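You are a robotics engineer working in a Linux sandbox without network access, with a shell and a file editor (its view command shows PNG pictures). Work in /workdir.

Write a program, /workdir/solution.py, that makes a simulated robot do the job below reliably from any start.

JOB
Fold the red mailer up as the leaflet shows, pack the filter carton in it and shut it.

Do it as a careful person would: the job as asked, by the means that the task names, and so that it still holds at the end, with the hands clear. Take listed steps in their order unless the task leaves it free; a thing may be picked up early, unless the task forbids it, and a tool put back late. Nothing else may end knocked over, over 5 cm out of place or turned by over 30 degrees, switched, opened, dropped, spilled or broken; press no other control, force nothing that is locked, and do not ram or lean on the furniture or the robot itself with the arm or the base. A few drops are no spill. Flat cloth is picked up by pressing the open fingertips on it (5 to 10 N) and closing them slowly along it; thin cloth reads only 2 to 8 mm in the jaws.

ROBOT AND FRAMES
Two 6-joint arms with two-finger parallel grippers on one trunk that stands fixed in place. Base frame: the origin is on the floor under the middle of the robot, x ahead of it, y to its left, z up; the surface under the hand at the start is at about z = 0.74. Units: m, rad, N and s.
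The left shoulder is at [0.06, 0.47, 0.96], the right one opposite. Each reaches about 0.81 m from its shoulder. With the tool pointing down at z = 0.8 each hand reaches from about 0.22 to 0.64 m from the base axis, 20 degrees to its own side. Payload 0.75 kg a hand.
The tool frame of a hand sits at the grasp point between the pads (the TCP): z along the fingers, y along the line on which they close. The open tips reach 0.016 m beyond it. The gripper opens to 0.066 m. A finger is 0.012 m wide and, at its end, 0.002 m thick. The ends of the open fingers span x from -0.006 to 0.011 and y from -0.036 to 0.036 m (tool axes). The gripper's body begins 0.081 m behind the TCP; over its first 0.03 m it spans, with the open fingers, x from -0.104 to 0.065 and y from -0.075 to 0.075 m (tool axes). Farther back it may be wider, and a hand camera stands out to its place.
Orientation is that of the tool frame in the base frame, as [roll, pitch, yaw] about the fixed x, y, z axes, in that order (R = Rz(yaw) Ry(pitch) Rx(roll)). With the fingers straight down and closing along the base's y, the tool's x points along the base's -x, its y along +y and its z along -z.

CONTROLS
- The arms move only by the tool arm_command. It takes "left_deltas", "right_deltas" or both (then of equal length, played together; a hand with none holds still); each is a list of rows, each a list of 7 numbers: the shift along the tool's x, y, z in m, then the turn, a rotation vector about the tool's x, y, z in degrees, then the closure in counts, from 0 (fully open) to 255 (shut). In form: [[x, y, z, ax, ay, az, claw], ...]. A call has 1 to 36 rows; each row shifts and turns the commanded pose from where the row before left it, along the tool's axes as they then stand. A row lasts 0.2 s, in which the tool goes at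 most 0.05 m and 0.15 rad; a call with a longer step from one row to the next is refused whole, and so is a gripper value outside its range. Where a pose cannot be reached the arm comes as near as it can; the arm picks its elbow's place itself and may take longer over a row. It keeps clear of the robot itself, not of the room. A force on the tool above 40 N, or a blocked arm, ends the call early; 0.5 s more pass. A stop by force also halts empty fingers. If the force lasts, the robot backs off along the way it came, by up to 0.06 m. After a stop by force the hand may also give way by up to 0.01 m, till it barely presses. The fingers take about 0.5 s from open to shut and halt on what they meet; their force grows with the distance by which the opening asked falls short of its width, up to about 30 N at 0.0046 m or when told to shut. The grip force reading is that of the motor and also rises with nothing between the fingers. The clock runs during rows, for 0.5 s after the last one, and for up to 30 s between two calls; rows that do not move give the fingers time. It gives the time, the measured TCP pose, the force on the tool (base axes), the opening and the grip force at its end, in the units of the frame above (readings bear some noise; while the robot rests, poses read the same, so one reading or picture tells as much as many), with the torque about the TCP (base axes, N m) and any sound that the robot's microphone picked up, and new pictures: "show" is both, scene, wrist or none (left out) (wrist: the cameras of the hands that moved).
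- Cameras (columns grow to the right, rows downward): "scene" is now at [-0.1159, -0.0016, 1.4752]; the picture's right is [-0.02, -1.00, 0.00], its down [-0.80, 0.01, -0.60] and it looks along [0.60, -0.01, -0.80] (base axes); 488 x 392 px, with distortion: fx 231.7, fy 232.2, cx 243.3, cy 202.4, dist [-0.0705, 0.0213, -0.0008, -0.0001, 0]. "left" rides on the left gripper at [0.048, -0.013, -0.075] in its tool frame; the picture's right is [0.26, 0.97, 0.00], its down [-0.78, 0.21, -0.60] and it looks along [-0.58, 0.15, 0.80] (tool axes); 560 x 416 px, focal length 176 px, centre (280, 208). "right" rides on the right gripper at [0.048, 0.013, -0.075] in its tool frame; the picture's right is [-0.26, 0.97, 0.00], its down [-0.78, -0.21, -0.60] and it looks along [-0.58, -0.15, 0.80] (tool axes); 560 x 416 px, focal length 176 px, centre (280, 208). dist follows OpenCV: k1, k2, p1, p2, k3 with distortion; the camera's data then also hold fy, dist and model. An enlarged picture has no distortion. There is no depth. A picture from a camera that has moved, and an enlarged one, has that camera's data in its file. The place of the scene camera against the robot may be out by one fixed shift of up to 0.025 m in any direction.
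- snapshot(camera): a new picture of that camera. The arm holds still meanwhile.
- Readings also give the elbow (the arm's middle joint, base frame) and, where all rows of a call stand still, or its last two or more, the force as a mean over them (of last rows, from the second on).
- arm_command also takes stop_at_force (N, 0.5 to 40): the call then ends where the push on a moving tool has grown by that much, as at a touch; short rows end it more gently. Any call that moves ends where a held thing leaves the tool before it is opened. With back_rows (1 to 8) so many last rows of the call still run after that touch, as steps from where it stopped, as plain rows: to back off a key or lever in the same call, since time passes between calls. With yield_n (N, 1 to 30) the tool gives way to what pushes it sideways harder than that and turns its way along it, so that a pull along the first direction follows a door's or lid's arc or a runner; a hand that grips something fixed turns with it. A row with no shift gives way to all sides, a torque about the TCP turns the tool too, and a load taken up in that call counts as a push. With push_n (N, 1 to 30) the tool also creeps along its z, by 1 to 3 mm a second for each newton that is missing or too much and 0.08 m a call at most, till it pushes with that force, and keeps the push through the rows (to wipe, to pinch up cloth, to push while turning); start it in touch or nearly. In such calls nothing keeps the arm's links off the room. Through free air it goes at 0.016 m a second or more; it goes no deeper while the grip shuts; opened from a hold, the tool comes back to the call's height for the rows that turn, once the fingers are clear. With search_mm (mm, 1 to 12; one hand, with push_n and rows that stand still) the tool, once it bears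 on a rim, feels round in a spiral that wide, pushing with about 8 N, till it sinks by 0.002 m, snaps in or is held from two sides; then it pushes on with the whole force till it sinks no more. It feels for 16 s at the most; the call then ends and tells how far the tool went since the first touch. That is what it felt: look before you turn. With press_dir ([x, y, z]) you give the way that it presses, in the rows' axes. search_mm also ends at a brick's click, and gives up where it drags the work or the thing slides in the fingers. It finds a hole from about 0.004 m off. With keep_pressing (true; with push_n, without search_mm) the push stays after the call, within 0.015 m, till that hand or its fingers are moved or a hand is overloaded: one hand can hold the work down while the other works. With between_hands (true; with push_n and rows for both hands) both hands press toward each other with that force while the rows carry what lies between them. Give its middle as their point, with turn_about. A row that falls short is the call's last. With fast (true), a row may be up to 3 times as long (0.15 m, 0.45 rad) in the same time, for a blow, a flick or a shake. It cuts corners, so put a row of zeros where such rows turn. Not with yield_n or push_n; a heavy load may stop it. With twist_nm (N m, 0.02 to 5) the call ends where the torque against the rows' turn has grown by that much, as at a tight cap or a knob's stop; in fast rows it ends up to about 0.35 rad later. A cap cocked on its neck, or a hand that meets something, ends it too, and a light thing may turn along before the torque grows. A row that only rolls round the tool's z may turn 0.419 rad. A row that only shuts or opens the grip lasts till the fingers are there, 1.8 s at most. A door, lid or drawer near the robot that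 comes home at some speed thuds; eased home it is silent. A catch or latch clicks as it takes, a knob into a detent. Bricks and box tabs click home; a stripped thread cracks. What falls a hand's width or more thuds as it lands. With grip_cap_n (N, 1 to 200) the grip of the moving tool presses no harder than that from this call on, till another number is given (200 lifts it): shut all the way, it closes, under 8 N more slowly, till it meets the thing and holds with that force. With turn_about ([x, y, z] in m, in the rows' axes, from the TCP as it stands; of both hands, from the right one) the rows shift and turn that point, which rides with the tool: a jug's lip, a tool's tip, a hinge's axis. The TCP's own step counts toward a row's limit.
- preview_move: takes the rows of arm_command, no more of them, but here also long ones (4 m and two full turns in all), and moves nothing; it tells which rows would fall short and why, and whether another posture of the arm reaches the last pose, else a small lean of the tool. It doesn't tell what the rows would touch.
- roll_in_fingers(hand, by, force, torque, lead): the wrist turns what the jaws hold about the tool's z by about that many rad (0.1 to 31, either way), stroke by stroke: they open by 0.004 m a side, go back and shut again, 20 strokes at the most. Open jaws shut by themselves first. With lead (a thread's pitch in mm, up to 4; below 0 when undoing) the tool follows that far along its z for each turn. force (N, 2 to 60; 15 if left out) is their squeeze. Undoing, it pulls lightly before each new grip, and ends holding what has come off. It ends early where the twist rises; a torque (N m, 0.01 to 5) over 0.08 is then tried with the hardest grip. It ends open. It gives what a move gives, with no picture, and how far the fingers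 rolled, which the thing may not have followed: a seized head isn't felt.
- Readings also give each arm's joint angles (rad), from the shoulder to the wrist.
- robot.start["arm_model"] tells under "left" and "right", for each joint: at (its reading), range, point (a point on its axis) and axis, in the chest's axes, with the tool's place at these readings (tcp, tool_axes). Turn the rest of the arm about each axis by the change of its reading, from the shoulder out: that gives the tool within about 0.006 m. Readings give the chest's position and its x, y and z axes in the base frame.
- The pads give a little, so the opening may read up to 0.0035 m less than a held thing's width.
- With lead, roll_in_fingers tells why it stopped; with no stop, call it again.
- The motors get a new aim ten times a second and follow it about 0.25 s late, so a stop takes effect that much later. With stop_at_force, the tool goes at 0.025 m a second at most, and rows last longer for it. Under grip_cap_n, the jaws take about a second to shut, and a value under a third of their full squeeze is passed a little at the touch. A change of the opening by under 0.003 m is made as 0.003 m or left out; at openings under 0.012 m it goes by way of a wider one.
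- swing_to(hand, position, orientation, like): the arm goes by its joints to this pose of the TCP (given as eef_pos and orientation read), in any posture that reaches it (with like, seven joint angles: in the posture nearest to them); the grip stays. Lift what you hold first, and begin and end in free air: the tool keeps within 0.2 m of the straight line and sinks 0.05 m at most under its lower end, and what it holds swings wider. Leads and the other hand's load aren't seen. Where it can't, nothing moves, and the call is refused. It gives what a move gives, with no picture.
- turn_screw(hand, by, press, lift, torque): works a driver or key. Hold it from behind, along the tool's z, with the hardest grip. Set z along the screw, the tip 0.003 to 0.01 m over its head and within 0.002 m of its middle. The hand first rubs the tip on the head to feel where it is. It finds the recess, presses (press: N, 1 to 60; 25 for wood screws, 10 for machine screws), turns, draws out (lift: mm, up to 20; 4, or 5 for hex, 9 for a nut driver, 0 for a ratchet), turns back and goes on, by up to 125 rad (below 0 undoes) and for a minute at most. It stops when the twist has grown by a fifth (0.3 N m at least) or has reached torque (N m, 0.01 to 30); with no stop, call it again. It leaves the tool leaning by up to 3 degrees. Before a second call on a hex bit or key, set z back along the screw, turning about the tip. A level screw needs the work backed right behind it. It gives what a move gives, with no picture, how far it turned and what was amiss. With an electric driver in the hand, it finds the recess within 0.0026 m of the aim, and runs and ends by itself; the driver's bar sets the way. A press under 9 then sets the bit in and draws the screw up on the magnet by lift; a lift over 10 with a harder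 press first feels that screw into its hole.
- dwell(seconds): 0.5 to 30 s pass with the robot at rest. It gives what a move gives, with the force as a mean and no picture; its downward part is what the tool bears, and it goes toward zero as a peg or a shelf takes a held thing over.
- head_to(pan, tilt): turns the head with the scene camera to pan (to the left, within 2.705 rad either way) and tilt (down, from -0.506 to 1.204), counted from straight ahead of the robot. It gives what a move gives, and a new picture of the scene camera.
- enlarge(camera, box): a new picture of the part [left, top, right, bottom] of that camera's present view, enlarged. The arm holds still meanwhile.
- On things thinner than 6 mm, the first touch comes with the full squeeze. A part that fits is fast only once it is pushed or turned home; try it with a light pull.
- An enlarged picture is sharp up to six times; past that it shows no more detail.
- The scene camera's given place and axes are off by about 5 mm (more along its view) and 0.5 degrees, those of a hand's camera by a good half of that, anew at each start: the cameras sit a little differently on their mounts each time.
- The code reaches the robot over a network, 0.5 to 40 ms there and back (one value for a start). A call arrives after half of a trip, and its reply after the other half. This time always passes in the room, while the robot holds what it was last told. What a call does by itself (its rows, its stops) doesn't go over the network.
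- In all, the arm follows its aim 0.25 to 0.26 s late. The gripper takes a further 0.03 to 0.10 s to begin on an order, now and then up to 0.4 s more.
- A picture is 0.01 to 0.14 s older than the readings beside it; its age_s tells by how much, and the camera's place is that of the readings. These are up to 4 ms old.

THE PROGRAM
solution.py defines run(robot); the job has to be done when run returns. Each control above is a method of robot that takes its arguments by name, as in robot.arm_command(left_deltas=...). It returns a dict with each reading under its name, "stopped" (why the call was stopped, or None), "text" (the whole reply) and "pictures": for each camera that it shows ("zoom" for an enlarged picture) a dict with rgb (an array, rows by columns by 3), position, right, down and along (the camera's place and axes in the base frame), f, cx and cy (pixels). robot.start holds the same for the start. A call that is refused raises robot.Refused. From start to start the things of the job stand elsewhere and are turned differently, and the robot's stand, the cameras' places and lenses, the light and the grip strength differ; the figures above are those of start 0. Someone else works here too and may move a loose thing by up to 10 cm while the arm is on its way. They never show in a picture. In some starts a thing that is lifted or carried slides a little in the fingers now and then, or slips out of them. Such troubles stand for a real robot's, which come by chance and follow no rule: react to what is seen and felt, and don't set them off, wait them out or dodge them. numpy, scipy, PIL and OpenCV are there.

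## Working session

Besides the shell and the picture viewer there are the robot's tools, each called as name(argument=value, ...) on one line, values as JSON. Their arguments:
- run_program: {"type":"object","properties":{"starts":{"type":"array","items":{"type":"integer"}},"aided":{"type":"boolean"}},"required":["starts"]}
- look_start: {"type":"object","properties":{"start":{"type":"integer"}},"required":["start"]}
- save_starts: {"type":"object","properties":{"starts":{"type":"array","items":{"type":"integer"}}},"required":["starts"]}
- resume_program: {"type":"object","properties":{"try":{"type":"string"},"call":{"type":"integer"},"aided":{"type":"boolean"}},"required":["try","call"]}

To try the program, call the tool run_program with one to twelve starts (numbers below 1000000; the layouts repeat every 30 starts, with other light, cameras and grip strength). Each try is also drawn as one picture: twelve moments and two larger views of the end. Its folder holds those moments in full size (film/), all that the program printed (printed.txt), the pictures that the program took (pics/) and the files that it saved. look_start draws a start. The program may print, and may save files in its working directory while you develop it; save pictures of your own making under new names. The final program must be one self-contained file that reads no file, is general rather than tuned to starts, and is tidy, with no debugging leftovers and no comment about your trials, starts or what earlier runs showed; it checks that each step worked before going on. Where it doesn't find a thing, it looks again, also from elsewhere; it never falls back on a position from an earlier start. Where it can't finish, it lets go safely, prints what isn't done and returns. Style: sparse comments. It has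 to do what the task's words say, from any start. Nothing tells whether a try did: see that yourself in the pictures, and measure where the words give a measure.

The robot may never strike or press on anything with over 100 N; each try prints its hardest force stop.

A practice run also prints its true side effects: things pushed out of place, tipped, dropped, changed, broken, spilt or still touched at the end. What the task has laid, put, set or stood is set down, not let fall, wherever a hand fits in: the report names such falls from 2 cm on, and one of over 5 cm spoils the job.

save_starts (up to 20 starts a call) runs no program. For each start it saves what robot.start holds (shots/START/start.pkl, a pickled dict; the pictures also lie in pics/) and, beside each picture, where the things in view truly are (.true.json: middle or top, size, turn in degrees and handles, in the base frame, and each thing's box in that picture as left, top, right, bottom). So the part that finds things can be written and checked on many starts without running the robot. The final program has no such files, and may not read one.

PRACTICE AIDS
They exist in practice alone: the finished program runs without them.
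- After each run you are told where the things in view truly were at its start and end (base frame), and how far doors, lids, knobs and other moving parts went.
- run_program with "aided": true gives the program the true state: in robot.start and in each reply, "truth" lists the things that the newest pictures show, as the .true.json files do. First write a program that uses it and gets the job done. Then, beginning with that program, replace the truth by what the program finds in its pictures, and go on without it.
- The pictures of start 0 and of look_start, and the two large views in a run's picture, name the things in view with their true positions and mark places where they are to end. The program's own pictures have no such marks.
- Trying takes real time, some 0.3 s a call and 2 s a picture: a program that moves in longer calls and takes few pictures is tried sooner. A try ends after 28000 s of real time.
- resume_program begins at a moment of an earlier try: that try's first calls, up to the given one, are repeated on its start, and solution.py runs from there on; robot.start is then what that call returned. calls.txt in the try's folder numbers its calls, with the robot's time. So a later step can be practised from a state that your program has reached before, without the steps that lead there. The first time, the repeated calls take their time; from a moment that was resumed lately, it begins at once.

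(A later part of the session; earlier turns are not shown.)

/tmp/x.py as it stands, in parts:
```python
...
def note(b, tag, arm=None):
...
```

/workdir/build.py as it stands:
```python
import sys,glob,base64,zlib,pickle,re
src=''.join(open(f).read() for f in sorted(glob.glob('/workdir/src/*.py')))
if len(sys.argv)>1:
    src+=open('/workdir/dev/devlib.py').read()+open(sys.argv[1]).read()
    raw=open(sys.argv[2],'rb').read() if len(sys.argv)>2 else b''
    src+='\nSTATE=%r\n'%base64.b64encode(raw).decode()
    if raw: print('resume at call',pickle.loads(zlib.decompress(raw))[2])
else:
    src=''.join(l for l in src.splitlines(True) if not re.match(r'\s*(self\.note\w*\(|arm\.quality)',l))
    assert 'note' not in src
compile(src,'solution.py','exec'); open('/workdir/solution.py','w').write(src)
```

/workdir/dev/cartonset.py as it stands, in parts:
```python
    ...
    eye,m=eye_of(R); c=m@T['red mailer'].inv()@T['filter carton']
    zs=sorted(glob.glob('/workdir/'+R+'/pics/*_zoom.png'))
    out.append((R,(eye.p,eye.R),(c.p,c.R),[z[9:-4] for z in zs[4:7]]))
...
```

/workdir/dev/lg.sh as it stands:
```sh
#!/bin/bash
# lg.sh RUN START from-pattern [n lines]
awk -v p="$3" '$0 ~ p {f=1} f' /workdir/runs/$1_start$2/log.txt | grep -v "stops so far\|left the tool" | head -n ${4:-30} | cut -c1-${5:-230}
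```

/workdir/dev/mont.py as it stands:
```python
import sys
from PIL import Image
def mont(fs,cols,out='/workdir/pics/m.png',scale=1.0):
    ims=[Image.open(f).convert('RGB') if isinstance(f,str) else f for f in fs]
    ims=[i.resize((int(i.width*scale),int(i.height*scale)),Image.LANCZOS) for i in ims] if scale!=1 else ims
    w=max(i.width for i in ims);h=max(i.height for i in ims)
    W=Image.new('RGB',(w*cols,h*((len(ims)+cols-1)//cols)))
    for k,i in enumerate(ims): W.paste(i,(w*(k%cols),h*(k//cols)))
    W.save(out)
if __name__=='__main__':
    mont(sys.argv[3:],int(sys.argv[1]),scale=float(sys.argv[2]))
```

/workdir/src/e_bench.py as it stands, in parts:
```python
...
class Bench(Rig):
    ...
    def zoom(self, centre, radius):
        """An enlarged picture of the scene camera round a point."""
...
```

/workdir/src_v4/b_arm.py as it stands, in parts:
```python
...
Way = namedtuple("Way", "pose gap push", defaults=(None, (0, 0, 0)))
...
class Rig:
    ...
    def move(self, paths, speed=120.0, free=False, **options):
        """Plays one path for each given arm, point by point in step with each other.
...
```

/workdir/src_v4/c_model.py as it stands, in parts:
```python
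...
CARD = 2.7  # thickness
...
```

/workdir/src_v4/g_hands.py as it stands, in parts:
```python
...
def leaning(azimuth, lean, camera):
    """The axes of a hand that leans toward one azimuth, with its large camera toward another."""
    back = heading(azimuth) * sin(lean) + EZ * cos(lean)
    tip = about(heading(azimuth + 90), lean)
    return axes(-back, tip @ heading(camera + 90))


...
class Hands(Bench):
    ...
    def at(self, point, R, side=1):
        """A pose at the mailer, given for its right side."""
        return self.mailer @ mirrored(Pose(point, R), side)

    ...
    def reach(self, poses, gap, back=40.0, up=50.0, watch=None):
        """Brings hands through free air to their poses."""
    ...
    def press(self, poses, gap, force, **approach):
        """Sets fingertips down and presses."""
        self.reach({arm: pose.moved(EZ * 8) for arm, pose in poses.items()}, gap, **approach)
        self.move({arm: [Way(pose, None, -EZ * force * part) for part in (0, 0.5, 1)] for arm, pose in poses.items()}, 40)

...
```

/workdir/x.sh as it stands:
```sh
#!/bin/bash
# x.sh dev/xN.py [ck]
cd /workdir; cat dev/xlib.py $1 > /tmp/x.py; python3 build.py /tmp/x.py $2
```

run_program(starts=[22,35,28], aided=true)

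```text
start 22: the program ran to its end; ended at 913 s after 373 calls; force stops 0; side effects: none; picture: runs/058_start22/film.png
truly, at the start (base frame, m): red mailer middle [0.335, -0.034, 0.741], turned -96.0 degrees; filter carton middle [0.509, -0.244, 0.754], turned 13.0 degrees; red mailer inside top [0.339, -0.034, 0.743], turned -96.0 degrees; red mailer left outer wall middle [0.347, 0.08, 0.741], turned to -0.0 degrees (shut 90.0, open 0.0); red mailer left wall top middle [0.35, 0.11, 0.741], turned to -0.0 degrees (shut 90.0, open 0.0); red mailer left back ear middle [0.422, 0.065, 0.741], turned to 0.0 degrees (shut 90.0, open 0.0); red mailer left front ear middle [0.27, 0.081, 0.741], turned to -0.0 degrees (shut 90.0, open 0.0); red mailer back wall middle [0.413, -0.042, 0.741], turned to -0.0 degrees (shut 90.0, open 0.0); red mailer left inner wall middle [0.353, 0.139, 0.741], turned to -0.0 degrees (shut 90.0, open 0.0); red mailer front wall middle [0.258, -0.026, 0.741], turned to 0.0 degrees (shut 90.0, open 0.0); red mailer left lid wing middle [0.499, 0.046, 0.741], turned to 0.0 degrees (shut 90.0, open 0.0); red mailer lid middle [0.489, -0.05, 0.741], turned to -0.0 degrees (shut 90.0, open 0.0); red mailer right outer wall middle [0.323, -0.148, 0.741], turned to -0.0 degrees (shut 90.0, open 0.0); red mailer right back ear middle [0.4, -0.148, 0.741], turned to 0.0 degrees (shut 90.0, open 0.0); red mailer right front ear middle [0.248, -0.133, 0.741], turned to -0.0 degrees (shut 90.0, open 0.0); red mailer right inner wall middle [0.317, -0.207, 0.741], turned to -0.0 degrees (shut 90.0, open 0.0)
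truly, at the end (base frame, m): red mailer middle [0.389, 0.006, 0.741], turned -89.0 degrees; filter carton middle [0.395, 0.008, 0.757], turned 0.0 degrees; red mailer inside top [0.393, 0.006, 0.743], turned -89.0 degrees; red mailer left lid wing middle [0.386, 0.083, 0.809], turned to 89.6 degrees (shut 90.0, open 0.0); red mailer left wall top middle [0.388, 0.091, 0.795], turned to 83.6 degrees (shut 90.0, open 0.0); red mailer right lid wing middle [0.388, -0.072, 0.809], turned to 89.2 degrees (shut 90.0, open 0.0); red mailer right wall top middle [0.39, -0.08, 0.795], turned to 82.4 degrees (shut 90.0, open 0.0); red mailer left front ear middle [0.359, 0.09, 0.766], turned to 89.4 degrees (shut 90.0, open 0.0); red mailer right front ear middle [0.361, -0.08, 0.766], turned to 89.4 degrees (shut 90.0, open 0.0); red mailer left outer wall middle [0.388, 0.094, 0.768], turned to 89.5 degrees (shut 90.0, open 0.0); red mailer right outer wall middle [0.39, -0.083, 0.768], turned to 89.5 degrees (shut 90.0, open 0.0); red mailer left inner wall middle [0.388, 0.087, 0.77], turned to 95.5 degrees (shut 90.0, open 0.0); red mailer right inner wall middle [0.39, -0.076, 0.77], turned to 96.8 degrees (shut 90.0, open 0.0); red mailer left back ear middle [0.416, 0.091, 0.766], turned to 89.5 degrees (shut 90.0, open 0.0); red mailer right back ear middle [0.418, -0.079, 0.766], turned to 89.5 degrees (shut 90.0, open 0.0); red mailer tuck flap middle [0.336, 0.005, 0.847], turned to 50.8 degrees (shut 90.0, open 0.0)
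truly, parts that move: red mailer left outer wall turns from 90 (shut) to 0 (open) degrees: -0 at the start, -0.1 to 90.3 on the way, 89.5 at the end; red mailer left wall top turns from 90 (shut) to 0 (open) degrees: -0 at the start, -0.1 to 92.4 on the way, 83.6 at the end; red mailer left back ear turns from 90 (shut) to 0 (open) degrees: 0 at the start, -14.2 to 146.9 on the way, 89.5 at the end; red mailer left front ear turns from 90 (shut) to 0 (open) degrees: -0 at the start, -9.9 to 147.2 on the way, 89.4 at the end; red mailer back wall turns from 90 (shut) to 0 (open) degrees: -0 at the start, -0.1 to 142.9 on the way, 91.3 at the end; red mailer left inner wall turns from 90 (shut) to 0 (open) degrees: -0 at the start, -0 to 108.5 on the way, 95.5 at the end; red mailer front wall turns from 90 (shut) to 0 (open) degrees: 0 at the start, 0 to 139.4 on the way, 90.8 at the end; red mailer left lid wing turns from 90 (shut) to 0 (open) degrees: 0 at the start, 0 to 150.3 on the way, 89.6 at the end
GAVE UP 9 shut the lid the robot did not manage to shut the lid

start 35: the program ran to its end; ended at 885 s after 364 calls; force stops 0; side effects: none; picture: runs/058_start35/film.png
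truly, at the start (base frame, m): red mailer middle [0.376, -0.019, 0.741], turned -75.0 degrees; filter carton middle [0.416, -0.303, 0.754], turned -129.0 degrees; red mailer inside top [0.38, -0.018, 0.743], turned -75.0 degrees; red mailer left outer wall middle [0.346, 0.092, 0.741], turned to -0.0 degrees (shut 90.0, open 0.0); red mailer left front ear middle [0.274, 0.064, 0.741], turned to -0.0 degrees (shut 90.0, open 0.0); red mailer left wall top middle [0.338, 0.121, 0.741], turned to -0.0 degrees (shut 90.0, open 0.0); red mailer front wall middle [0.301, -0.04, 0.741], turned to 0.0 degrees (shut 90.0, open 0.0); red mailer right inner wall middle [0.422, -0.187, 0.741], turned to -0.0 degrees (shut 90.0, open 0.0); red mailer left back ear middle [0.422, 0.105, 0.741], turned to 0.0 degrees (shut 90.0, open 0.0); red mailer back wall middle [0.452, 0.002, 0.741], turned to -0.0 degrees (shut 90.0, open 0.0); red mailer left inner wall middle [0.33, 0.149, 0.741], turned to -0.0 degrees (shut 90.0, open 0.0); red mailer right wall top middle [0.415, -0.159, 0.741], turned to -0.0 degrees (shut 90.0, open 0.0); red mailer right front ear middle [0.331, -0.143, 0.741], turned to -0.0 degrees (shut 90.0, open 0.0); red mailer right outer wall middle [0.407, -0.13, 0.741], turned to -0.0 degrees (shut 90.0, open 0.0); red mailer left lid wing middle [0.5, 0.115, 0.741], turned to 0.0 degrees (shut 90.0, open 0.0); red mailer lid middle [0.525, 0.022, 0.741], turned to -0.0 degrees (shut 90.0, open 0.0)
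truly, at the end (base frame, m): red mailer middle [0.395, 0.033, 0.741], turned -89.0 degrees; red mailer inside top [0.399, 0.033, 0.743], turned -89.0 degrees; hair towel middle [0.426, 0.476, 0.763], its own corners [[0.406, 0.467, 0.745], [0.532, 0.379, 0.748], [0.517, 0.56, 0.745], [0.315, 0.612, 0.745]], 33% lying open; red mailer left wall top middle [0.394, 0.118, 0.795], turned to 81.4 degrees (shut 90.0, open 0.0); red mailer left front ear middle [0.364, 0.118, 0.767], turned to 89.4 degrees (shut 90.0, open 0.0); red mailer right wall top middle [0.397, -0.052, 0.795], turned to 85.0 degrees (shut 90.0, open 0.0); red mailer left outer wall middle [0.394, 0.122, 0.768], turned to 89.5 degrees (shut 90.0, open 0.0); red mailer left inner wall middle [0.394, 0.115, 0.77], turned to 97.7 degrees (shut 90.0, open 0.0); red mailer right front ear middle [0.367, -0.053, 0.767], turned to 89.4 degrees (shut 90.0, open 0.0); red mailer left lid wing middle [0.395, 0.11, 0.773], turned to 90.9 degrees (shut 90.0, open 0.0); red mailer right outer wall middle [0.397, -0.055, 0.768], turned to 89.5 degrees (shut 90.0, open 0.0); red mailer right inner wall middle [0.397, -0.048, 0.769], turned to 94.1 degrees (shut 90.0, open 0.0); red mailer left back ear middle [0.423, 0.119, 0.766], turned to 89.5 degrees (shut 90.0, open 0.0); red mailer right lid wing middle [0.397, -0.044, 0.773], turned to 89.0 degrees (shut 90.0, open 0.0); red mailer right back ear middle [0.426, -0.051, 0.766], turned to 89.4 degrees (shut 90.0, open 0.0); red mailer lid middle [0.396, 0.033, 0.792], turned to 91.5 degrees (shut 90.0, open 0.0)
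truly, parts that move: red mailer left outer wall turns from 90 (shut) to 0 (open) degrees: -0 at the start, -0.1 to 90.4 on the way, 89.5 at the end; red mailer left front ear turns from 90 (shut) to 0 (open) degrees: -0 at the start, -17.6 to 145.9 on the way, 89.4 at the end; red mailer left wall top turns from 90 (shut) to 0 (open) degrees: -0 at the start, -0.1 to 91.2 on the way, 81.4 at the end; red mailer front wall turns from 90 (shut) to 0 (open) degrees: 0 at the start, 0 to 142.5 on the way, 89.3 at the end; red mailer right inner wall turns from 90 (shut) to 0 (open) degrees: -0 at the start, -0 to 106 on the way, 94.1 at the end; red mailer left back ear turns from 90 (shut) to 0 (open) degrees: 0 at the start, -12.9 to 148.6 on the way, 89.5 at the end; red mailer back wall turns from 90 (shut) to 0 (open) degrees: -0 at the start, -0.1 to 142.3 on the way, 91.2 at the end; red mailer left inner wall turns from 90 (shut) to 0 (open) degrees: -0 at the start, -0.1 to 105.3 on the way, 97.7 at the end
stages done; robot s 885.1

start 28: the program ran to its end; ended at 865 s after 361 calls; force stops 0; side effects: none; picture: runs/058_start28/film.png
truly, at the start (base frame, m): red mailer middle [0.363, 0.016, 0.741], turned -129.0 degrees; filter carton middle [0.54, -0.277, 0.754], turned -123.0 degrees; red mailer inside top [0.366, 0.013, 0.743], turned -129.0 degrees; red mailer front wall middle [0.303, 0.065, 0.741], turned to 0.0 degrees (shut 90.0, open 0.0); red mailer left front ear middle [0.372, 0.147, 0.741], turned to -0.0 degrees (shut 90.0, open 0.0); red mailer left outer wall middle [0.436, 0.105, 0.741], turned to -0.0 degrees (shut 90.0, open 0.0); red mailer left wall top middle [0.455, 0.128, 0.741], turned to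 -0.0 degrees (shut 90.0, open 0.0); red mailer left inner wall middle [0.473, 0.15, 0.741], turned to -0.0 degrees (shut 90.0, open 0.0); red mailer right front ear middle [0.235, -0.018, 0.741], turned to -0.0 degrees (shut 90.0, open 0.0); red mailer back wall middle [0.423, -0.034, 0.741], turned to -0.0 degrees (shut 90.0, open 0.0); red mailer left back ear middle [0.49, 0.05, 0.741], turned to 0.0 degrees (shut 90.0, open 0.0); red mailer right outer wall middle [0.29, -0.073, 0.741], turned to -0.0 degrees (shut 90.0, open 0.0); red mailer right wall top middle [0.271, -0.096, 0.741], turned to -0.0 degrees (shut 90.0, open 0.0); red mailer right back ear middle [0.354, -0.116, 0.741], turned to 0.0 degrees (shut 90.0, open 0.0); red mailer right inner wall middle [0.252, -0.118, 0.741], turned to 0.0 degrees (shut 90.0, open 0.0); red mailer right lid wing middle [0.421, -0.157, 0.741], turned to 0.0 degrees (shut 90.0, open 0.0)
truly, at the end (base frame, m): red mailer middle [0.378, 0.0, 0.741], turned -88.0 degrees; filter carton middle [0.384, 0.002, 0.757], turned -179.0 degrees; red mailer inside top [0.382, 0.0, 0.743], turned -88.0 degrees; red mailer left wall top middle [0.375, 0.085, 0.795], turned to 82.9 degrees (shut 90.0, open 0.0); red mailer left front ear middle [0.346, 0.084, 0.767], turned to 89.4 degrees (shut 90.0, open 0.0); red mailer right wall top middle [0.381, -0.085, 0.795], turned to 82.1 degrees (shut 90.0, open 0.0); red mailer left outer wall middle [0.375, 0.088, 0.768], turned to 89.5 degrees (shut 90.0, open 0.0); red mailer right front ear middle [0.351, -0.086, 0.767], turned to 89.4 degrees (shut 90.0, open 0.0); red mailer left inner wall middle [0.375, 0.081, 0.77], turned to 96.2 degrees (shut 90.0, open 0.0); red mailer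 left lid wing middle [0.376, 0.077, 0.773], turned to 88.8 degrees (shut 90.0, open 0.0); red mailer right outer wall middle [0.381, -0.089, 0.768], turned to 89.5 degrees (shut 90.0, open 0.0); red mailer right inner wall middle [0.381, -0.082, 0.77], turned to 97.1 degrees (shut 90.0, open 0.0); red mailer left back ear middle [0.404, 0.086, 0.766], turned to 89.4 degrees (shut 90.0, open 0.0); red mailer right lid wing middle [0.381, -0.077, 0.773], turned to 89.1 degrees (shut 90.0, open 0.0); red mailer right back ear middle [0.41, -0.084, 0.766], turned to 89.4 degrees (shut 90.0, open 0.0); hair towel middle [0.426, 0.526, 0.763], its own corners [[0.406, 0.517, 0.745], [0.532, 0.429, 0.748], [0.517, 0.61, 0.745], [0.315, 0.662, 0.745]], 33% lying open
truly, parts that move: red mailer front wall turns from 90 (shut) to 0 (open) degrees: 0 at the start, 0 to 140.3 on the way, 89.3 at the end; red mailer left front ear turns from 90 (shut) to 0 (open) degrees: -0 at the start, -11.8 to 145 on the way, 89.4 at the end; red mailer left outer wall turns from 90 (shut) to 0 (open) degrees: -0 at the start, -0.3 to 90.3 on the way, 89.5 at the end; red mailer left wall top turns from 90 (shut) to 0 (open) degrees: -0 at the start, -0.1 to 92.4 on the way, 82.9 at the end; red mailer left inner wall turns from 90 (shut) to 0 (open) degrees: -0 at the start, -0 to 109.7 on the way, 96.2 at the end; red mailer right front ear turns from 90 (shut) to 0 (open) degrees: -0 at the start, -11.8 to 139.8 on the way, 89.4 at the end; red mailer back wall turns from 90 (shut) to 0 (open) degrees: -0 at the start, -0 to 142.3 on the way, 91.2 at the end; red mailer left back ear turns from 90 (shut) to 0 (open) degrees: 0 at the start, -12.8 to 147.6 on the way, 89.4 at the end
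stages done; robot s 865.0
```

```bash
cd /workdir && dev/lg.sh 058 35 'stage 7' 24 200; echo; dev/lg.sh 058 22 'stage 9' 26 200; echo; dev/lg.sh 056 6 'stage 9' 20 200
```

```text
#### stage 7 pack the carton
[288] carton in the box 0.37 [-42.4 -22.7   2.7] -72  | d[-0.1 -0.9] 1 z1 t0 Rinner=94
[288] == to pack the carton  | d[-0.1 -0.9] 1 z1 t0 
[290] CARTON [ 524.9 -275.7] -91 s2.07 h0.79 off[-0.8  1. ] 1.0
[290] grips [47. 65. 69. 48.]  | d[-0.1 -0.9] 1 z1 t0 
[292] CARTON [ 525.2 -275.7] -90 s0.00 h0.81 off[-0.8  0.7] 0.9
[294] took r [289.  113.5  12.3] err[ 1.7 -0.2 -2.7] rot[ 0.1 -0.1  0. ] F[-0.3  0.4  4.9] w49.0 | d[-0.1 -0.9] 1 z1 t0 
   JUMP 295 filter carton [0.517, -0.25, 0.754] -89.0 -> [0.517, -0.25, 0.77] -89.0 0 hands [[0.2865, 0.3219, 0.9535], [0.5154, -0.2498, 0.7835]]
   JUMP 296 filter carton [0.517, -0.25, 0.77] -89.0 -> [0.432, -0.239, 0.773] -179.0 14 hands [[0.2865, 0.3219, 0.9534], [0.4293, -0.2346, 0.7869]]
   JUMP 297 filter carton [0.432, -0.239, 0.773] -179.0 -> [0.384, 0.037, 0.831] -179.0 14 hands [[0.2865, 0.3219, 0.9534], [0.3828, 0.0401, 0.8431]]
[297] over r [  0.8 -16.4  89.7] err[ 0.8 -1.5  0.4] rot[-0.2 -0.  -0.2] F[ 9.8 -5.  -0.6] w49.0 | d[-0.1 -0.9] 1 z1 t0 
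   JUMP 298 filter carton [0.384, 0.037, 0.831] -179.0 -> [0.4, 0.038, 0.774] -179.0 14 hands [[0.2865, 0.3219, 0.9534], [0.3991, 0.0412, 0.7861]]
[299] down r [-1.9  2.9 24.9] err[-1.9  1.3  1.6] rot[ 0.4  0.6 -0.2] F[ 1.5 -1.3  2.9] w49.0 | d[-0.1 -0.9] 1 z2 t1 lid=-2
[303] t701 SEEN [408.9  11. ] -89 h0.90 front=90 back=88 tuck=15 Louter=90 Lwing=8 Router=90 | off[-0.2 -1.3] 0.7 
[304] carton in the box 1.98 [-19.9  10.3   2.7] 89  | d[-0.2 -1.3] 1 z1 t0 
== checkpoint 7 at call 304, t=701.0
#### stage 8 fold the lid's flaps in
[304] == to fold the lid's flaps in  | d[-0.2 -1.3] 1 z1 t0 
[311] tuck held r [ 53.9  53.9 174.6] err[-0.1  1.  -0.9] rot[-0.3 -0.2 -0.2] F[ 4.8 -5.2  2.4] w1.8 | d[1.8 0.6] 1 z1 t0 
[312] tuck r [ 53.3  43.2 171.2] err[-0.7 -0.7  0.1] rot[-0.8  0.1  0.2] F[-1.5  2.7 -2.8] w1.8 | d[1.8 0.6] 1 z1 t0 tuck=38
[313] tuck r [ 53.6  37.5 160.9] err[-0.4  1.   0.9] rot[-0.7  0.2 -0.2] F[1.9 0.1 2.8] w1.8 | d[1.8 0.6] 1 z1 t0 tuck=75
[314] tuck r [ 53.5  35.7 148.1] err[-0.5 -1.2  1.4] rot[-0.3  0.   0.1] F[ 2.5 -4.6  4.6] w1.8 | d[1.8 0.6] 1 z1 t0 lid=-0 tuck=110 Rwing=-3
[315] tuck back r [ 53.5  38.6 165.5] err[-0.5 -0.5 -0.3] rot[0.2 0.  0.1] F[-0.  -2.3 -0.1] w1.8 | d[1.8 0.6] 1 z1 t0 tuck=59 Rwing=-1
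[320] peak r [ 55.1  37.  108.1] err[1.1 0.9 0.1] rot[-0.4  0.4 -0.5] F[ 4.6 -5.2  1.4] w0.0 | d[1.8 0.6] 1 z1 t0 lid=-5 tuck=56 Rwing=145

#### stage 9 shut the lid
[351] == to shut the lid  | d[-0.2 -0.8] 1 z1 t0 
[355] lid (2, np.float64(61.802781119129556), 0, 26, 44, 1) r [ -0.1  45.8 174.2] err[-0.1  1.1  1.8] rot[ 0.1  0.  -0.1] F[-1.3  1.6  3.9] w43.7 | d[-0.2 -0.8] 1 z1 t0 lid=1 tuck=62
[356] lid (8, 80, 0, 22, 44, 3) r [  1.4  27.6 155.5] err[ 1.4 -2.6 -2.9] rot[-0.4 -0.4  0.2] F[-2.9  1.6  4.6] w43.7 | d[ 0.8 -0.8] 1 z1 t0 back=90 lid=7 tuck=85
[357] lid (16, 100, 0, 18, 44, 4) r [  1.5  16.3 138.1] err[ 1.5 -2.6 -1.7] rot[-0.3 -0.3  0. ] F[ 3.6 -4.5  2.5] w43.7 | d[ 1.8 -0.8] 1 z1 t0 back=91 lid=14 tuck=103
[358] lid (16, 100, 0, 18, 32, 4) r [  1.7  13.9 137.5] err[ 1.7  1.1 -2.4] rot[ 0.1 -0.5 -0.1] F[-8.   7.   1.9] w32.9 | d[ 1.8 -0.8] 1 z2 t0 lid=12 tuck=107
[359] lid (24, 112, 0, 15, 32, 4) r [  1.5   8.2 131.9] err[1.5 2.5 6.3] rot[0.6 0.3 0. ] F[ 5.4 -3.2  5.2] w33.1 | d[ 1.8 -0.8] 1 z1 t0 lid=17 tuck=109
[360] lid (35, 116, 5, 12, 32, 4) r [  1.2  -3.1 120.3] err[1.2 1.6 8.2] rot[ 0.6  0.3 -0.1] F[-2.8  3.3  2.6] w33.1 | d[ 1.8 -0.8] 1 z2 t0 lid=28 tuck=112
[362] lid (50, 116, 18, 8, 32, 3) r [  0.3 -20.5 100.5] err[ 0.3 -3.1  6. ] rot[-0.2  0.4 -0.3] F[ 0.9 -1.9  2.6] w32.6 | d[0.8 0.2] 1 z1 t0 lid=47 tuck=110
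[363] lid (62, 116, 28, 5, 32, 3) r [  0.9 -22.3  82.1] err[0.9 1.5 3.7] rot[ 0.2  0.  -0.4] F[ 0.2 -0.6 13. ] w33.6 | d[ 3.  10.1] -0 z1 t0 lid=62 tuck=102
[364] lid (71, 114, 34, 5, 32, 3) r [ -1.1 -21.5  80.2] err[-1.1  5.7 14.7] rot[ 0.9  1.  -0.5] F[ 3.5 -1.8 22.7] w35.5 | d[ 1.  11.2] -0 z1 t0 front=92 tuck=104
[365] lid (72, None, 15, 5, 38, 3) r [  2.  -31.1  70.1] err[ 2.  -0.7 -3.6] rot[-0.1 -0.2 -0.2] F[ 5.5 -3.6  1.8] w38.4 | d[ 4.1 14.1] 1 z1 t0 lid=74 tuck=64
[366] lid (74, None, 5, 5, 60, 3) r [  3.  -40.8  69.4] err[ 3.   1.8 -4.4] rot[ 0.  -0.5 -0. ] F[ 6.3 -3.6  2.4] w59.8 | d[ 4.  11.1] -0 z1 t0 lid=76
[367] lid (82, None, 2, 5, 60, 3) r [  2.8 -44.5  63.5] err[ 2.8  0.6 -2.6] rot[ 0.1 -0.2  0.1] F[ 5.4 -2.8  2.7] w59.8 | d[4.  9.1] -0 z1 t0 lid=82
[368] lid (92, None, 0, 5, 60, 5) r [  1.5 -44.1  58.7] err[1.5 2.1 3.5] rot[ 0.5 -0.4 -0.4] F[10.  -5.9 11.2] w59.0 | d[ 3.  10.1] -0 z1 t0 lid=86 tuck=47
[369] dwelt r [  0.5 -43.3  58.6] err[0.5 2.9 3.4] rot[ 0.4 -0.3 -0.5] F[ 4.9 -3.5 11.3] w59.0 | d[ 3.  10.1] -0 z1 t0 tuck=43
[370] off r [  1.7 -44.3  80. ] err[ 1.7  1.8 -2.5] rot[-0.1 -0.2 -0.5] F[-2.   1.6 -2.3] w59.5 | d[2.9 6.1] -0 z1 t0 lid=70 tuck=51
[373] t913 SEEN [407.4   1.4] -89 h0.86 front=91 back=92 lid=52 tuck=89 Louter=90 Lwing=90 Router=90 Rwing=89 | off[-0.5 -0.5] 0.4 TRUE tuck=51
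GAVE UP the robot did not manage to shut the lid
== checkpoint fail at call 373, t=912.6
done: calls 373 real 1272

#### stage 9 shut the lid
[325] == to shut the lid  | d[-0.6 -0.8] 0 z1 t0 
[329] lid (2, np.float64(61.65424383345137), 0, 26, 44, 1) r [ -0.2  46.8 173.4] err[-0.2  1.3  0.8] rot[-0.1  0.1 -0.1] F[-1.2  0.1  2.8] w44.4 | d[-0.6 -0.8] 0 z1 t0 lid=1 tuck=63
[330] lid (8, 80, 0, 22, 44, 3) r [  0.4  30.5 157.7] err[ 0.4 -0.4 -0.8] rot[-0.3 -0.2 -0.3] F[-0.9  0.7  3. ] w44.4 | d[-0.6 -0.8] 0 z1 t0 back=90 lid=6 tuck=82
[331] lid (16, 100, 0, 18, 44, 4) r [  0.2  18.8 141.1] err[ 0.2 -0.7  1. ] rot[-0.4 -0.  -0.3] F[ 5.5 -4.4  3.4] w44.7 | d[-0.6 -0.8] 0 z1 t0 back=91 lid=13 tuck=101
[332] lid (16, 100, 0, 18, 32, 4) r [  0.8  13.4 140. ] err[ 0.8 -0.  -0.1] rot[ 0.1 -0.2 -0.3] F[-7.7  5.8  2.1] w32.1 | d[-0.6 -0.8] 0 z1 t0 tuck=104
[333] lid (24, 112, 0, 15, 32, 4) r [  0.7   5.7 129.2] err[ 0.7 -0.6  3.4] rot[-0.2  0.2 -0.2] F[ 7.  -3.9  4.6] w32.1 | d[ 0.4 -1.7] 0 z1 t0 lid=20 tuck=112
[334] lid (35, 116, 5, 12, 32, 4) r [  0.4  -3.9 119.1] err[0.4 0.3 6.6] rot[0.  0.4 0.1] F[-4.6  2.9  4.6] w32.7 | d[ 0.4 -1.7] 0 z1 t0 lid=28 tuck=115
[335] lid (50, 116, 18, 8, 32, 3) r [ -1.8 -18.  100.8] err[-1.8 -1.1  5.9] rot[-0.2  0.8 -0.2] F[-4.3  1.5  3.6] w33.0 | d[-1.7  0.2] -1 z1 t0 lid=45
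[336] lid (62, 116, 28, 5, 32, 3) r [ -0.8 -26.8  78.2] err[-0.8 -3.4 -0.6] rot[-0.8  0.3  0. ] F[-0.5 -0.4  5.3] w33.3 | d[0.  4.3] 0 z1 t0 lid=64 tuck=108
[337] lid (71, 114, 34, 5, 32, 3) r [ -0.2 -29.5  65. ] err[-0.2 -2.5 -0.9] rot[-0.7  0.1  0.1] F[-1.3 -0.7  3.6] w33.3 | d[-0.1  5.3] 0 z1 t0 lid=74 tuck=104
[338] lid (72, None, 15, 5, 38, 3) r [  2.  -30.3  70.1] err[ 2.  -0.2 -3.9] rot[-0.5 -0.3 -0.1] F[ 6.5 -3.2  0.6] w38.4 | d[-0.1  5.3] 0 z1 t0 tuck=101
[339] lid (74, None, 5, 5, 60, 3) r [  2.6 -43.   71.6] err[ 2.6 -0.6 -2.4] rot[-0.1 -0.1 -0.2] F[ 6.2 -3.4  1.1] w60.3 | d[-0.1  5.3] 0 z1 t0 
[340] lid (82, None, 2, 5, 60, 3) r [  2.3 -44.2  67.2] err[2.3 0.6 0.9] rot[ 0.2  0.  -0.3] F[ 6.9 -3.4  3.7] w60.3 | d[-0.1  5.3] 0 z1 t0 lid=79 tuck=99
[341] lid (92, None, 0, 5, 60, 5) r [  2.3 -45.6  55.9] err[2.3 0.4 0.4] rot[ 0.  -0.3 -0. ] F[ 4.7 -3.2  3.5] w60.6 | d[-0.1  5.3] 0 z1 t0 lid=90 tuck=90
[342] dwelt r [  2.2 -45.1  53.6] err[ 2.2  0.8 -1.8] rot[-0.2 -0.3  0. ] F[ 2.8 -2.5  5.5] w60.0 | d[-0.1  5.3] 0 z1 t0 lid=92 tuck=88
[343] off r [  0.3 -44.2  82.9] err[0.3 1.7 0.1] rot[-0.1  0.2 -0.1] F[-1.5 -0.5 -3.2] w60.3 | d[-0.1  5.3] 0 z1 t0 
[346] t873 SEEN [407.2   9.2] -95 h0.91 front=90 back=91 lid=91 tuck=88 Louter=90 Lwing=92 Router=90 Rwing=90 | off[-0.3 -0.4] 0.2 
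== checkpoint 9 at call 346, t=873.4
done: calls 346 real 1338
```

```bash
cd /workdir; ls runs/057_start22/pics/*zoom.png | sed 's/.*\///; s/_zoom.png//' | tr '\n' ' '; grep -n enlarge runs/057_start22/calls.txt | cut -d: -f2 | awk '{printf "%s@%s ",$1,$2}'
```

```text
004 005 021 037 038 039 042 056 057 058 060 066 070 076 079 085 089 094 097 102 106 111 116 127 129 144 147 156 158 164 167 177 179 185 188 205 206 214 220 223 239 241 257 259 275 4@5.2 5@5.7 16@40.4 27@76.0 28@76.1 29@76.3 31@80.2 42@100.5 43@101.2 44@101.5 46@104.7 51@111.2 54@115.0 59@121.5 62@124.1 67@131.9 70@134.8 75@141.3 77@143.1 82@149.4 85@152.0 90@158.5 94@165.2 103@184.6 105@190.4 118@227.7 120@230.8 128@248.9 130@252.3 135@259.1 138@262.7 147@282.6 149@285.8 154@292.8 157@300.9 171@348.7 172@351.6 178@411.0 183@418.1 186@426.0 200@473.6 202@482.4 216@530.2 218@538.8 232@586.7 
```

```bash
cd /workdir && P=runs/057_start22/pics; python3 dev/mont.py 3 0.7 $P/156_zoom.png $P/164_zoom.png $P/177_zoom.png $P/185_zoom.png $P/205_zoom.png $P/220_zoom.png; sed -n 128,172p runs/057_start22/calls.txt | awk '{printf "%s@%s%s ",$1,$2,substr($4,1,1)}'
```

```text
128@248.9e 129@252.3a 130@252.3e 131@253.9a 132@255.1a 133@256.9a 134@259.0a 135@259.1e 136@261.2a 137@262.6a 138@262.7e 139@264.7a 140@267.1a 141@272.6a 142@273.9a 143@277.0a 144@279.2a 145@280.9a 146@282.5a 147@282.6e 148@285.8a 149@285.8e 150@287.4a 151@288.6a 152@290.6a 153@292.7a 154@292.8e 155@295.1a 156@300.8a 157@300.9e 158@302.9a 159@304.3a 160@306.6a 161@308.4a 162@309.7a 163@315.1a 164@319.3a 165@320.6a 166@334.2d 167@336.9a 168@338.7a 169@342.9a 170@348.6a 171@348.7e 172@351.6e 
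```

View /workdir/pics/m.png

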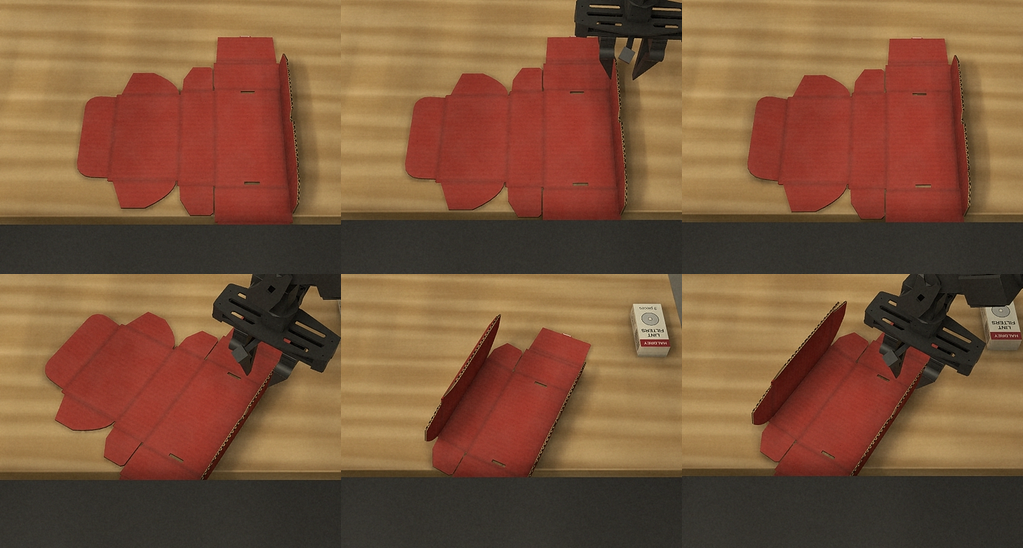

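```bash
cd /workdir && for f in runs/05[468]_start*/log.txt; do echo -n "$(echo $f | cut -c6-16) "; awk '/== to get under/{g=1} g&&/pried/{sub(/.*\| /,""); printf "pried %s; ",$0} /== to fold the back/{f=1;g=0} f&&/peak/{sub(/.*\| /,""); printf "%s; ",$0} f&&/SEEN/{sub(/.* h0.../,""); print; exit}' $f | sed 's/d\[[^]]*\] *-*[0-9]* z[0-9]* t[0-9]*//g; s/| off.*\] *-*[0-9.]*//; s/[LR][fb]ear=[-0-9]* *//g'; done | cut -c1-150
```

```text
054_start0/ pried  tuck=3; pried  tuck=6; pried  tuck=11; pried  tuck=22; pried  tuck=38;  back=140 lid=6 tuck=15 Rtop=1;  front=84 back=85 tuck=16  
054_start12 pried  tuck=4; pried  tuck=6; pried  tuck=11; pried  tuck=22; pried  tuck=38;  back=140 lid=5 tuck=16 Rtop=1;  front=84 back=84 tuck=16  
054_start13 pried  tuck=4; pried  tuck=6; pried  tuck=11; pried  tuck=22; pried  tuck=38;  back=140 lid=5 tuck=16 Louter=-2 Rtop=1;  front=84 back=85 
054_start18 pried  tuck=3; pried  tuck=6; pried  tuck=11; pried  tuck=22; pried  tuck=38;  back=139 lid=4 tuck=15 Rtop=1;  front=84 back=84 tuck=16  
054_start2/ pried  tuck=3; pried  tuck=6; pried  tuck=11; pried  tuck=22; pried  tuck=37;  back=139 lid=3 tuck=15 Rtop=1;  front=84 back=84 tuck=15  
054_start23 pried  tuck=2; pried  tuck=6; pried  tuck=11; pried  tuck=22; pried  tuck=38;  back=140 lid=3 tuck=15 Rtop=1;  front=84 back=85 tuck=15  
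054_start25 pried  tuck=4; pried  tuck=6; pried  tuck=11; pried  tuck=22; pried  tuck=38;  back=139 lid=5 tuck=15 Rtop=1;  front=84 back=84 tuck=16  
054_start3/ pried  tuck=3; pried  tuck=6; pried  tuck=11; pried  tuck=22; pried  tuck=38;  back=140 lid=6 tuck=15 Rtop=1;  front=84 back=85 tuck=15  
054_start4/ pried  tuck=3; pried  tuck=6; pried  tuck=11; pried  tuck=22; pried  tuck=38;  back=140 lid=6 tuck=15 Rtop=1;  front=84 back=84 tuck=15  
054_start5/ pried  tuck=3; pried  tuck=6; pried  tuck=11; pried  tuck=22; pried  tuck=38;  back=139 lid=3 tuck=15 Rtop=1;  front=84 back=83 tuck=15  
054_start7/ pried  tuck=3; pried  tuck=6; pried  tuck=11; pried  tuck=22; pried  tuck=37;  back=139 lid=3 tuck=15 Rtop=1;  front=83 back=83 tuck=15  
054_start9/ pried  tuck=3; pried  tuck=6; pried  tuck=11; pried  tuck=22; pried  tuck=38;  back=140 lid=5 tuck=15 Rtop=1;  front=83 back=84 tuck=15  
056_start1/ pried  tuck=38;  back=140 lid=4 tuck=15 Rtop=1;  front=84 back=84 tuck=15  
056_start10 pried  tuck=38;  back=140 lid=5 tuck=16 Rtop=1;  front=85 back=84 tuck=16 
056_start11 pried  tuck=38;  back=141 lid=6 tuck=15 Rtop=1;  front=84 back=84 tuck=15  
056_start13 pried  tuck=38;  back=139 lid=4 tuck=15 Louter=-2 Rtop=1;  front=84 back=84 tuck=16  
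056_start14 pried  tuck=38;  back=140 lid=3 tuck=15 Rtop=1;  front=84 back=85 tuck=15  
056_start15 pried  tuck=38;  back=139 lid=4 tuck=15 Rtop=1;  front=84 back=83 tuck=16  
056_start16 pried  tuck=38;  back=139 lid=4 tuck=15 Rtop=1;  front=83 back=84 tuck=16  
056_start17 pried  tuck=38;  back=138 lid=3 tuck=16 Rtop=1;  front=84 back=83 tuck=17  
056_start19 pried  tuck=38;  back=140 lid=4 tuck=15 Rtop=1;  front=85 back=84 tuck=16 
056_start6/ pried  tuck=38;  back=138 lid=3 tuck=15 Rtop=1;  front=84 back=83 tuck=16  
056_start8/ pried  tuck=38;  back=138 lid=3 tuck=15 Rtop=1;  front=84 back=83 tuck=15  
056_start9/ pried  tuck=38;  back=139 lid=4 tuck=15 Rtop=1;  front=83 back=84 tuck=15  
058_start22 pried  tuck=38;  back=140 lid=8 tuck=15 Rtop=1;  front=83 back=84 tuck=15  
058_start28 pried  tuck=38;  back=140 lid=2 tuck=16 Rtop=1;  front=84 back=83 tuck=16 Louter=-4  TRUE Louter=-0
058_start35 pried  tuck=38;  back=139 lid=2 tuck=15 Router=-0 Rtop=1;  front=85 back=84 tuck=16 
```

```bash
cd /workdir && grep -n "== to" runs/058_start22/log.txt | cut -c1-60 | head -8; ls runs/058_start22/*.pkl | sed 's/.*\///' | tr '\n' ' '; cat > dev/x2.py <<'EOF'
def experiment(b):
    self=b
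    self.press({self.right: self.at((131, -15, CARD + 1), leaning(-12, 36, -90))}, 0, 16)
    def way(x, y, z, lean):
        return Way(self.at((x, y, z), leaning(90, lean, 0)))
    self.reach({self.left: way(-20, 262, 5, 45).pose}, 0)
    self.move({self.left: [way(-20, 246, 3, 45)]}, 40); b.note('under',b.left)
    P=np.array([(-20, 246, 3, 45),(-20, 240, 28, 55),(-20, 222, 40, 63), (-20, 190, 48, 66), (-15, 160, 58, 72),(-10, 130, 68, 78), (-2, 100, 68, 78), (10, 80, 62, 72)],float)
    for a,c in zip(P,P[1:]):
        for t in (.5,1):
            self.move({self.left:[way(*(a+t*(c-a)))]},60); b.zoom(b.mailer((0,120,40)),170); b.note('in',b.left)
EOF
```

```text
8:[29] == to set the carton aside  | d[0. 0.] -0 z1 t0 
36:[92] == to fold the front wall up  | d[ 0.4 -0.3] 1 z2 t0
41:[103] == to fold the front wall up  | d[ 0.3 -0.5] 1 z2 t
46:[114] == to fold the front wall up  | d[0.4 0.2] -0 z2 t0
53:[129] == to get under the lid  | d[ 0.5 -0.4] -0 z1 t0 
62:[148] == to fold the back wall up  | d[ 0.4 -0.7] -0 z2 t
73:[172] == to fold the ears in  | d[ 0.1 -1. ] 0 z1 t0 fron
83:[194] == to fold the ears in  | d[-0.4 -0.1] 0 z1 t0 
ck_0.pkl ck_1.pkl ck_2.pkl ck_3.pkl ck_4.pkl ck_5.pkl ck_6.pkl ck_7.pkl ck_8.pkl ck_c103.pkl ck_c114.pkl ck_c129.pkl ck_c148.pkl ck_c172.pkl ck_c194.pkl ck_c216.pkl ck_c234.pkl ck_c265.pkl ck_c29.pkl ck_c297.pkl ck_c313.pkl ck_c336.pkl ck_c351.pkl ck_c92.pkl ck_fail.pkl 
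```

```bash
cd /workdir && ./x.sh dev/x2.py runs/058_start22/ck_c148.pkl
```

```text
resume at call 148
```

resume_program(try="058_start22", call=148, aided=true)

```text
start 22: the program ran to its end; ended at 316 s after 35 calls; force stops 0; side effects: parcel lid is still touched; parcel right side is still touched; picture: runs/059_start22/film.png
truly, at the start (base frame, m): red mailer middle [0.335, -0.034, 0.741], turned -96.0 degrees; filter carton middle [0.509, -0.244, 0.754], turned 13.0 degrees; red mailer inside top [0.339, -0.034, 0.743], turned -96.0 degrees; red mailer left outer wall middle [0.347, 0.08, 0.741], turned to -0.0 degrees (shut 90.0, open 0.0); red mailer left wall top middle [0.35, 0.11, 0.741], turned to -0.0 degrees (shut 90.0, open 0.0); red mailer left back ear middle [0.422, 0.065, 0.741], turned to 0.0 degrees (shut 90.0, open 0.0); red mailer left front ear middle [0.27, 0.081, 0.741], turned to -0.0 degrees (shut 90.0, open 0.0); red mailer back wall middle [0.413, -0.042, 0.741], turned to -0.0 degrees (shut 90.0, open 0.0); red mailer left inner wall middle [0.353, 0.139, 0.741], turned to -0.0 degrees (shut 90.0, open 0.0); red mailer front wall middle [0.258, -0.026, 0.741], turned to 0.0 degrees (shut 90.0, open 0.0); red mailer left lid wing middle [0.499, 0.046, 0.741], turned to 0.0 degrees (shut 90.0, open 0.0); red mailer lid middle [0.489, -0.05, 0.741], turned to -0.0 degrees (shut 90.0, open 0.0); red mailer right outer wall middle [0.323, -0.148, 0.741], turned to -0.0 degrees (shut 90.0, open 0.0); red mailer right back ear middle [0.4, -0.148, 0.741], turned to 0.0 degrees (shut 90.0, open 0.0); red mailer right front ear middle [0.248, -0.133, 0.741], turned to -0.0 degrees (shut 90.0, open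 0.0); red mailer right inner wall middle [0.317, -0.207, 0.741], turned to -0.0 degrees (shut 90.0, open 0.0)
truly, at the end (base frame, m): red mailer middle [0.321, -0.035, 0.746], turned -29.0 degrees; filter carton middle [0.502, -0.274, 0.754], turned 89.0 degrees; red mailer inside top [0.323, -0.032, 0.747], turned -29.0 degrees; red mailer right wall top middle [0.448, -0.106, 0.741], turned to 1.1 degrees (shut 90.0, open 0.0); red mailer lid middle [0.376, 0.054, 0.834], turned to 5.1 degrees (shut 90.0, open 0.0); red mailer right outer wall middle [0.422, -0.091, 0.741], turned to 2.6 degrees (shut 90.0, open 0.0); red mailer right inner wall middle [0.473, -0.12, 0.742], turned to 0.1 degrees (shut 90.0, open 0.0); red mailer right front ear middle [0.389, -0.136, 0.765], turned to -0.8 degrees (shut 90.0, open 0.0); red mailer back wall middle [0.355, 0.022, 0.768], turned to 56.5 degrees (shut 90.0, open 0.0); red mailer right lid wing middle [0.46, 0.007, 0.83], turned to 0.5 degrees (shut 90.0, open 0.0); red mailer right back ear middle [0.448, -0.031, 0.762], turned to 0.2 degrees (shut 90.0, open 0.0); red mailer tuck flap middle [0.393, 0.077, 0.9], turned to 14.9 degrees (shut 90.0, open 0.0); red mailer left lid wing middle [0.292, 0.101, 0.839], turned to 0.3 degrees (shut 90.0, open 0.0); red mailer left back ear middle [0.261, 0.073, 0.772], turned to 0.7 degrees (shut 90.0, open 0.0); red mailer front wall middle [0.296, -0.084, 0.772], turned to 82.8 degrees (shut 90.0, open 0.0); red mailer left outer wall middle [0.221, 0.021, 0.752], turned to 0.1 degrees (shut 90.0, open 0.0)
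truly, parts that move: red mailer left outer wall turns from 90 (shut) to 0 (open) degrees: -0 at the start, -0 to 0.5 on the way, 0.1 at the end; red mailer left wall top turns from 90 (shut) to 0 (open) degrees: -0 at the start, -0 to -0 on the way, -0 at the end; red mailer left back ear turns from 90 (shut) to 0 (open) degrees: 0 at the start, 0 to 0.7 on the way, 0.7 at the end; red mailer left front ear turns from 90 (shut) to 0 (open) degrees: -0 at the start, -9.9 to 1 on the way, -0.8 at the end; red mailer back wall turns from 90 (shut) to 0 (open) degrees: -0 at the start, -0.1 to 56.5 on the way, 56.5 at the end; red mailer left inner wall turns from 90 (shut) to 0 (open) degrees: -0 at the start, -0 to -0 on the way, -0 at the end; red mailer front wall turns from 90 (shut) to 0 (open) degrees: 0 at the start, 0 to 139.4 on the way, 82.8 at the end; red mailer left lid wing turns from 90 (shut) to 0 (open) degrees: 0 at the start, 0 to 0.3 on the way, 0.3 at the end
```

```bash
cd /workdir && R=$(ls -d runs/* | tail -1); echo $R; cut -c1-200 $R/log.txt
```

```text
runs/059_start22
[155] under l [-20.4 246.5   2.9] err[-0.4  0.5 -0.1] rot[ 0.1 -0.   0.2] F[ 5.8  2.  -3.3] w0.0 | d[ 0.4 -0.7] -0 z2 t0 front=83
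[157] in l [-19.  245.4  14.3] err[ 1.   2.4 -1.2] rot[ 0.3 -0.  -0. ] F[-6.3 -0.4  1.3] w0.0 | d[ 0.4 -0.7] -0 z2 t0 back=2 lid=2
[159] in l [-18.9 242.6  26.2] err[ 1.1  2.6 -1.8] rot[ 0.3 -0.4  0.3] F[-5.3  1.4  2.8] w0.0 | d[ 0.4 -0.7] -0 z2 t0 back=3 lid=4 tuck=17
[161] in l [-19.2 237.1  32.8] err[ 0.8  6.1 -1.2] rot[ 0.6 -0.3  0.3] F[-6.2  3.9  2.8] w0.0 | d[ 0.9 -1.6] 1 z2 t0 tuck=26
[163] in l [-17.8 227.5  39.2] err[ 2.2  5.5 -0.8] rot[ 0.4 -0.4  0.8] F[-2.9  3.   3. ] w0.0 | d[ 0.6 -2.9] 1 z2 t0 back=5 lid=7 tuck=23
[165] in l [-19.1 215.5  43.7] err[ 0.9  9.5 -0.3] rot[ 0.3 -0.3  1.3] F[ 3.5  8.6 -1. ] w0.0 | d[ 0.8 -5.2] 2 z1 t0 lid=8 tuck=35
[167] in l [-18.1 193.1  48.3] err[1.9 3.1 0.3] rot[ 0.4 -0.5  0.4] F[ 4.6  3.6 -2.9] w0.0 | d[ 0.8 -5.2] 2 z2 t0 back=12 lid=11 tuck=21
[169] in l [-16.3 180.5  50.8] err[ 1.2  5.5 -2.2] rot[ 0.3 -0.2  0.5] F[-6.5  2.1  2.1] w0.0 | d[ 0.8 -5.2] 2 z2 t0 back=14 lid=12 tuck=19
[171] in l [-13.5 165.5  57. ] err[ 1.5  5.5 -1. ] rot[ 0.3 -0.2  0.5] F[-4.4  3.3  2.4] w0.0 | d[ 1.4 -6. ] 2 z3 t1 back=19 tuck=15
[173] in l [-11.1 147.1  62.6] err[ 1.4  2.1 -0.4] rot[ 0.3 -0.2  0.2] F[-4.6  1.3  0.5] w0.0 | d[ 1.4 -6. ] 3 z4 t2 back=25 lid=11 Router=2 Rtop=1
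[175] in l [ -8.5 133.   67.2] err[ 1.5  3.  -0.8] rot[ 0.2 -0.   0.4] F[-5.5  2.4  1.1] w0.0 | d[ 1.4 -6. ] 3 z6 t3 back=31 lid=10 Router=3
[177] in l [ -4.5 118.9  66.9] err[ 1.5  3.9 -1.1] rot[-0.2  0.   0.6] F[-5.1  2.5  1.1] w0.0 | d[ 0.5 -6.5] 3 z6 t3 back=37 lid=9
[179] in l [ -1.7 104.3  66. ] err[ 0.3  4.3 -2. ] rot[-0.1  0.2  0.5] F[-5.5  2.8  1.8] w0.0 | d[ 0.5 -6.5] 3 z6 t3 back=44 lid=8
[181] in l [ 4.1 95.2 64.8] err[ 0.1  5.2 -0.2] rot[ 0.  -0.   0.4] F[ 0.1  3.7 -4.2] w0.0 | d[ 0.5 -6.5] 3 z6 t3 back=50 lid=6
[183] in l [10.3 84.9 62.3] err[0.3 4.9 0.3] rot[ 0.  -0.1  0.6] F[-1.3  2.6 -0.2] w0.0 | d[ 0.5 -6.5] 3 z6 t3 back=56 lid=5
done: calls 183 real 53
```

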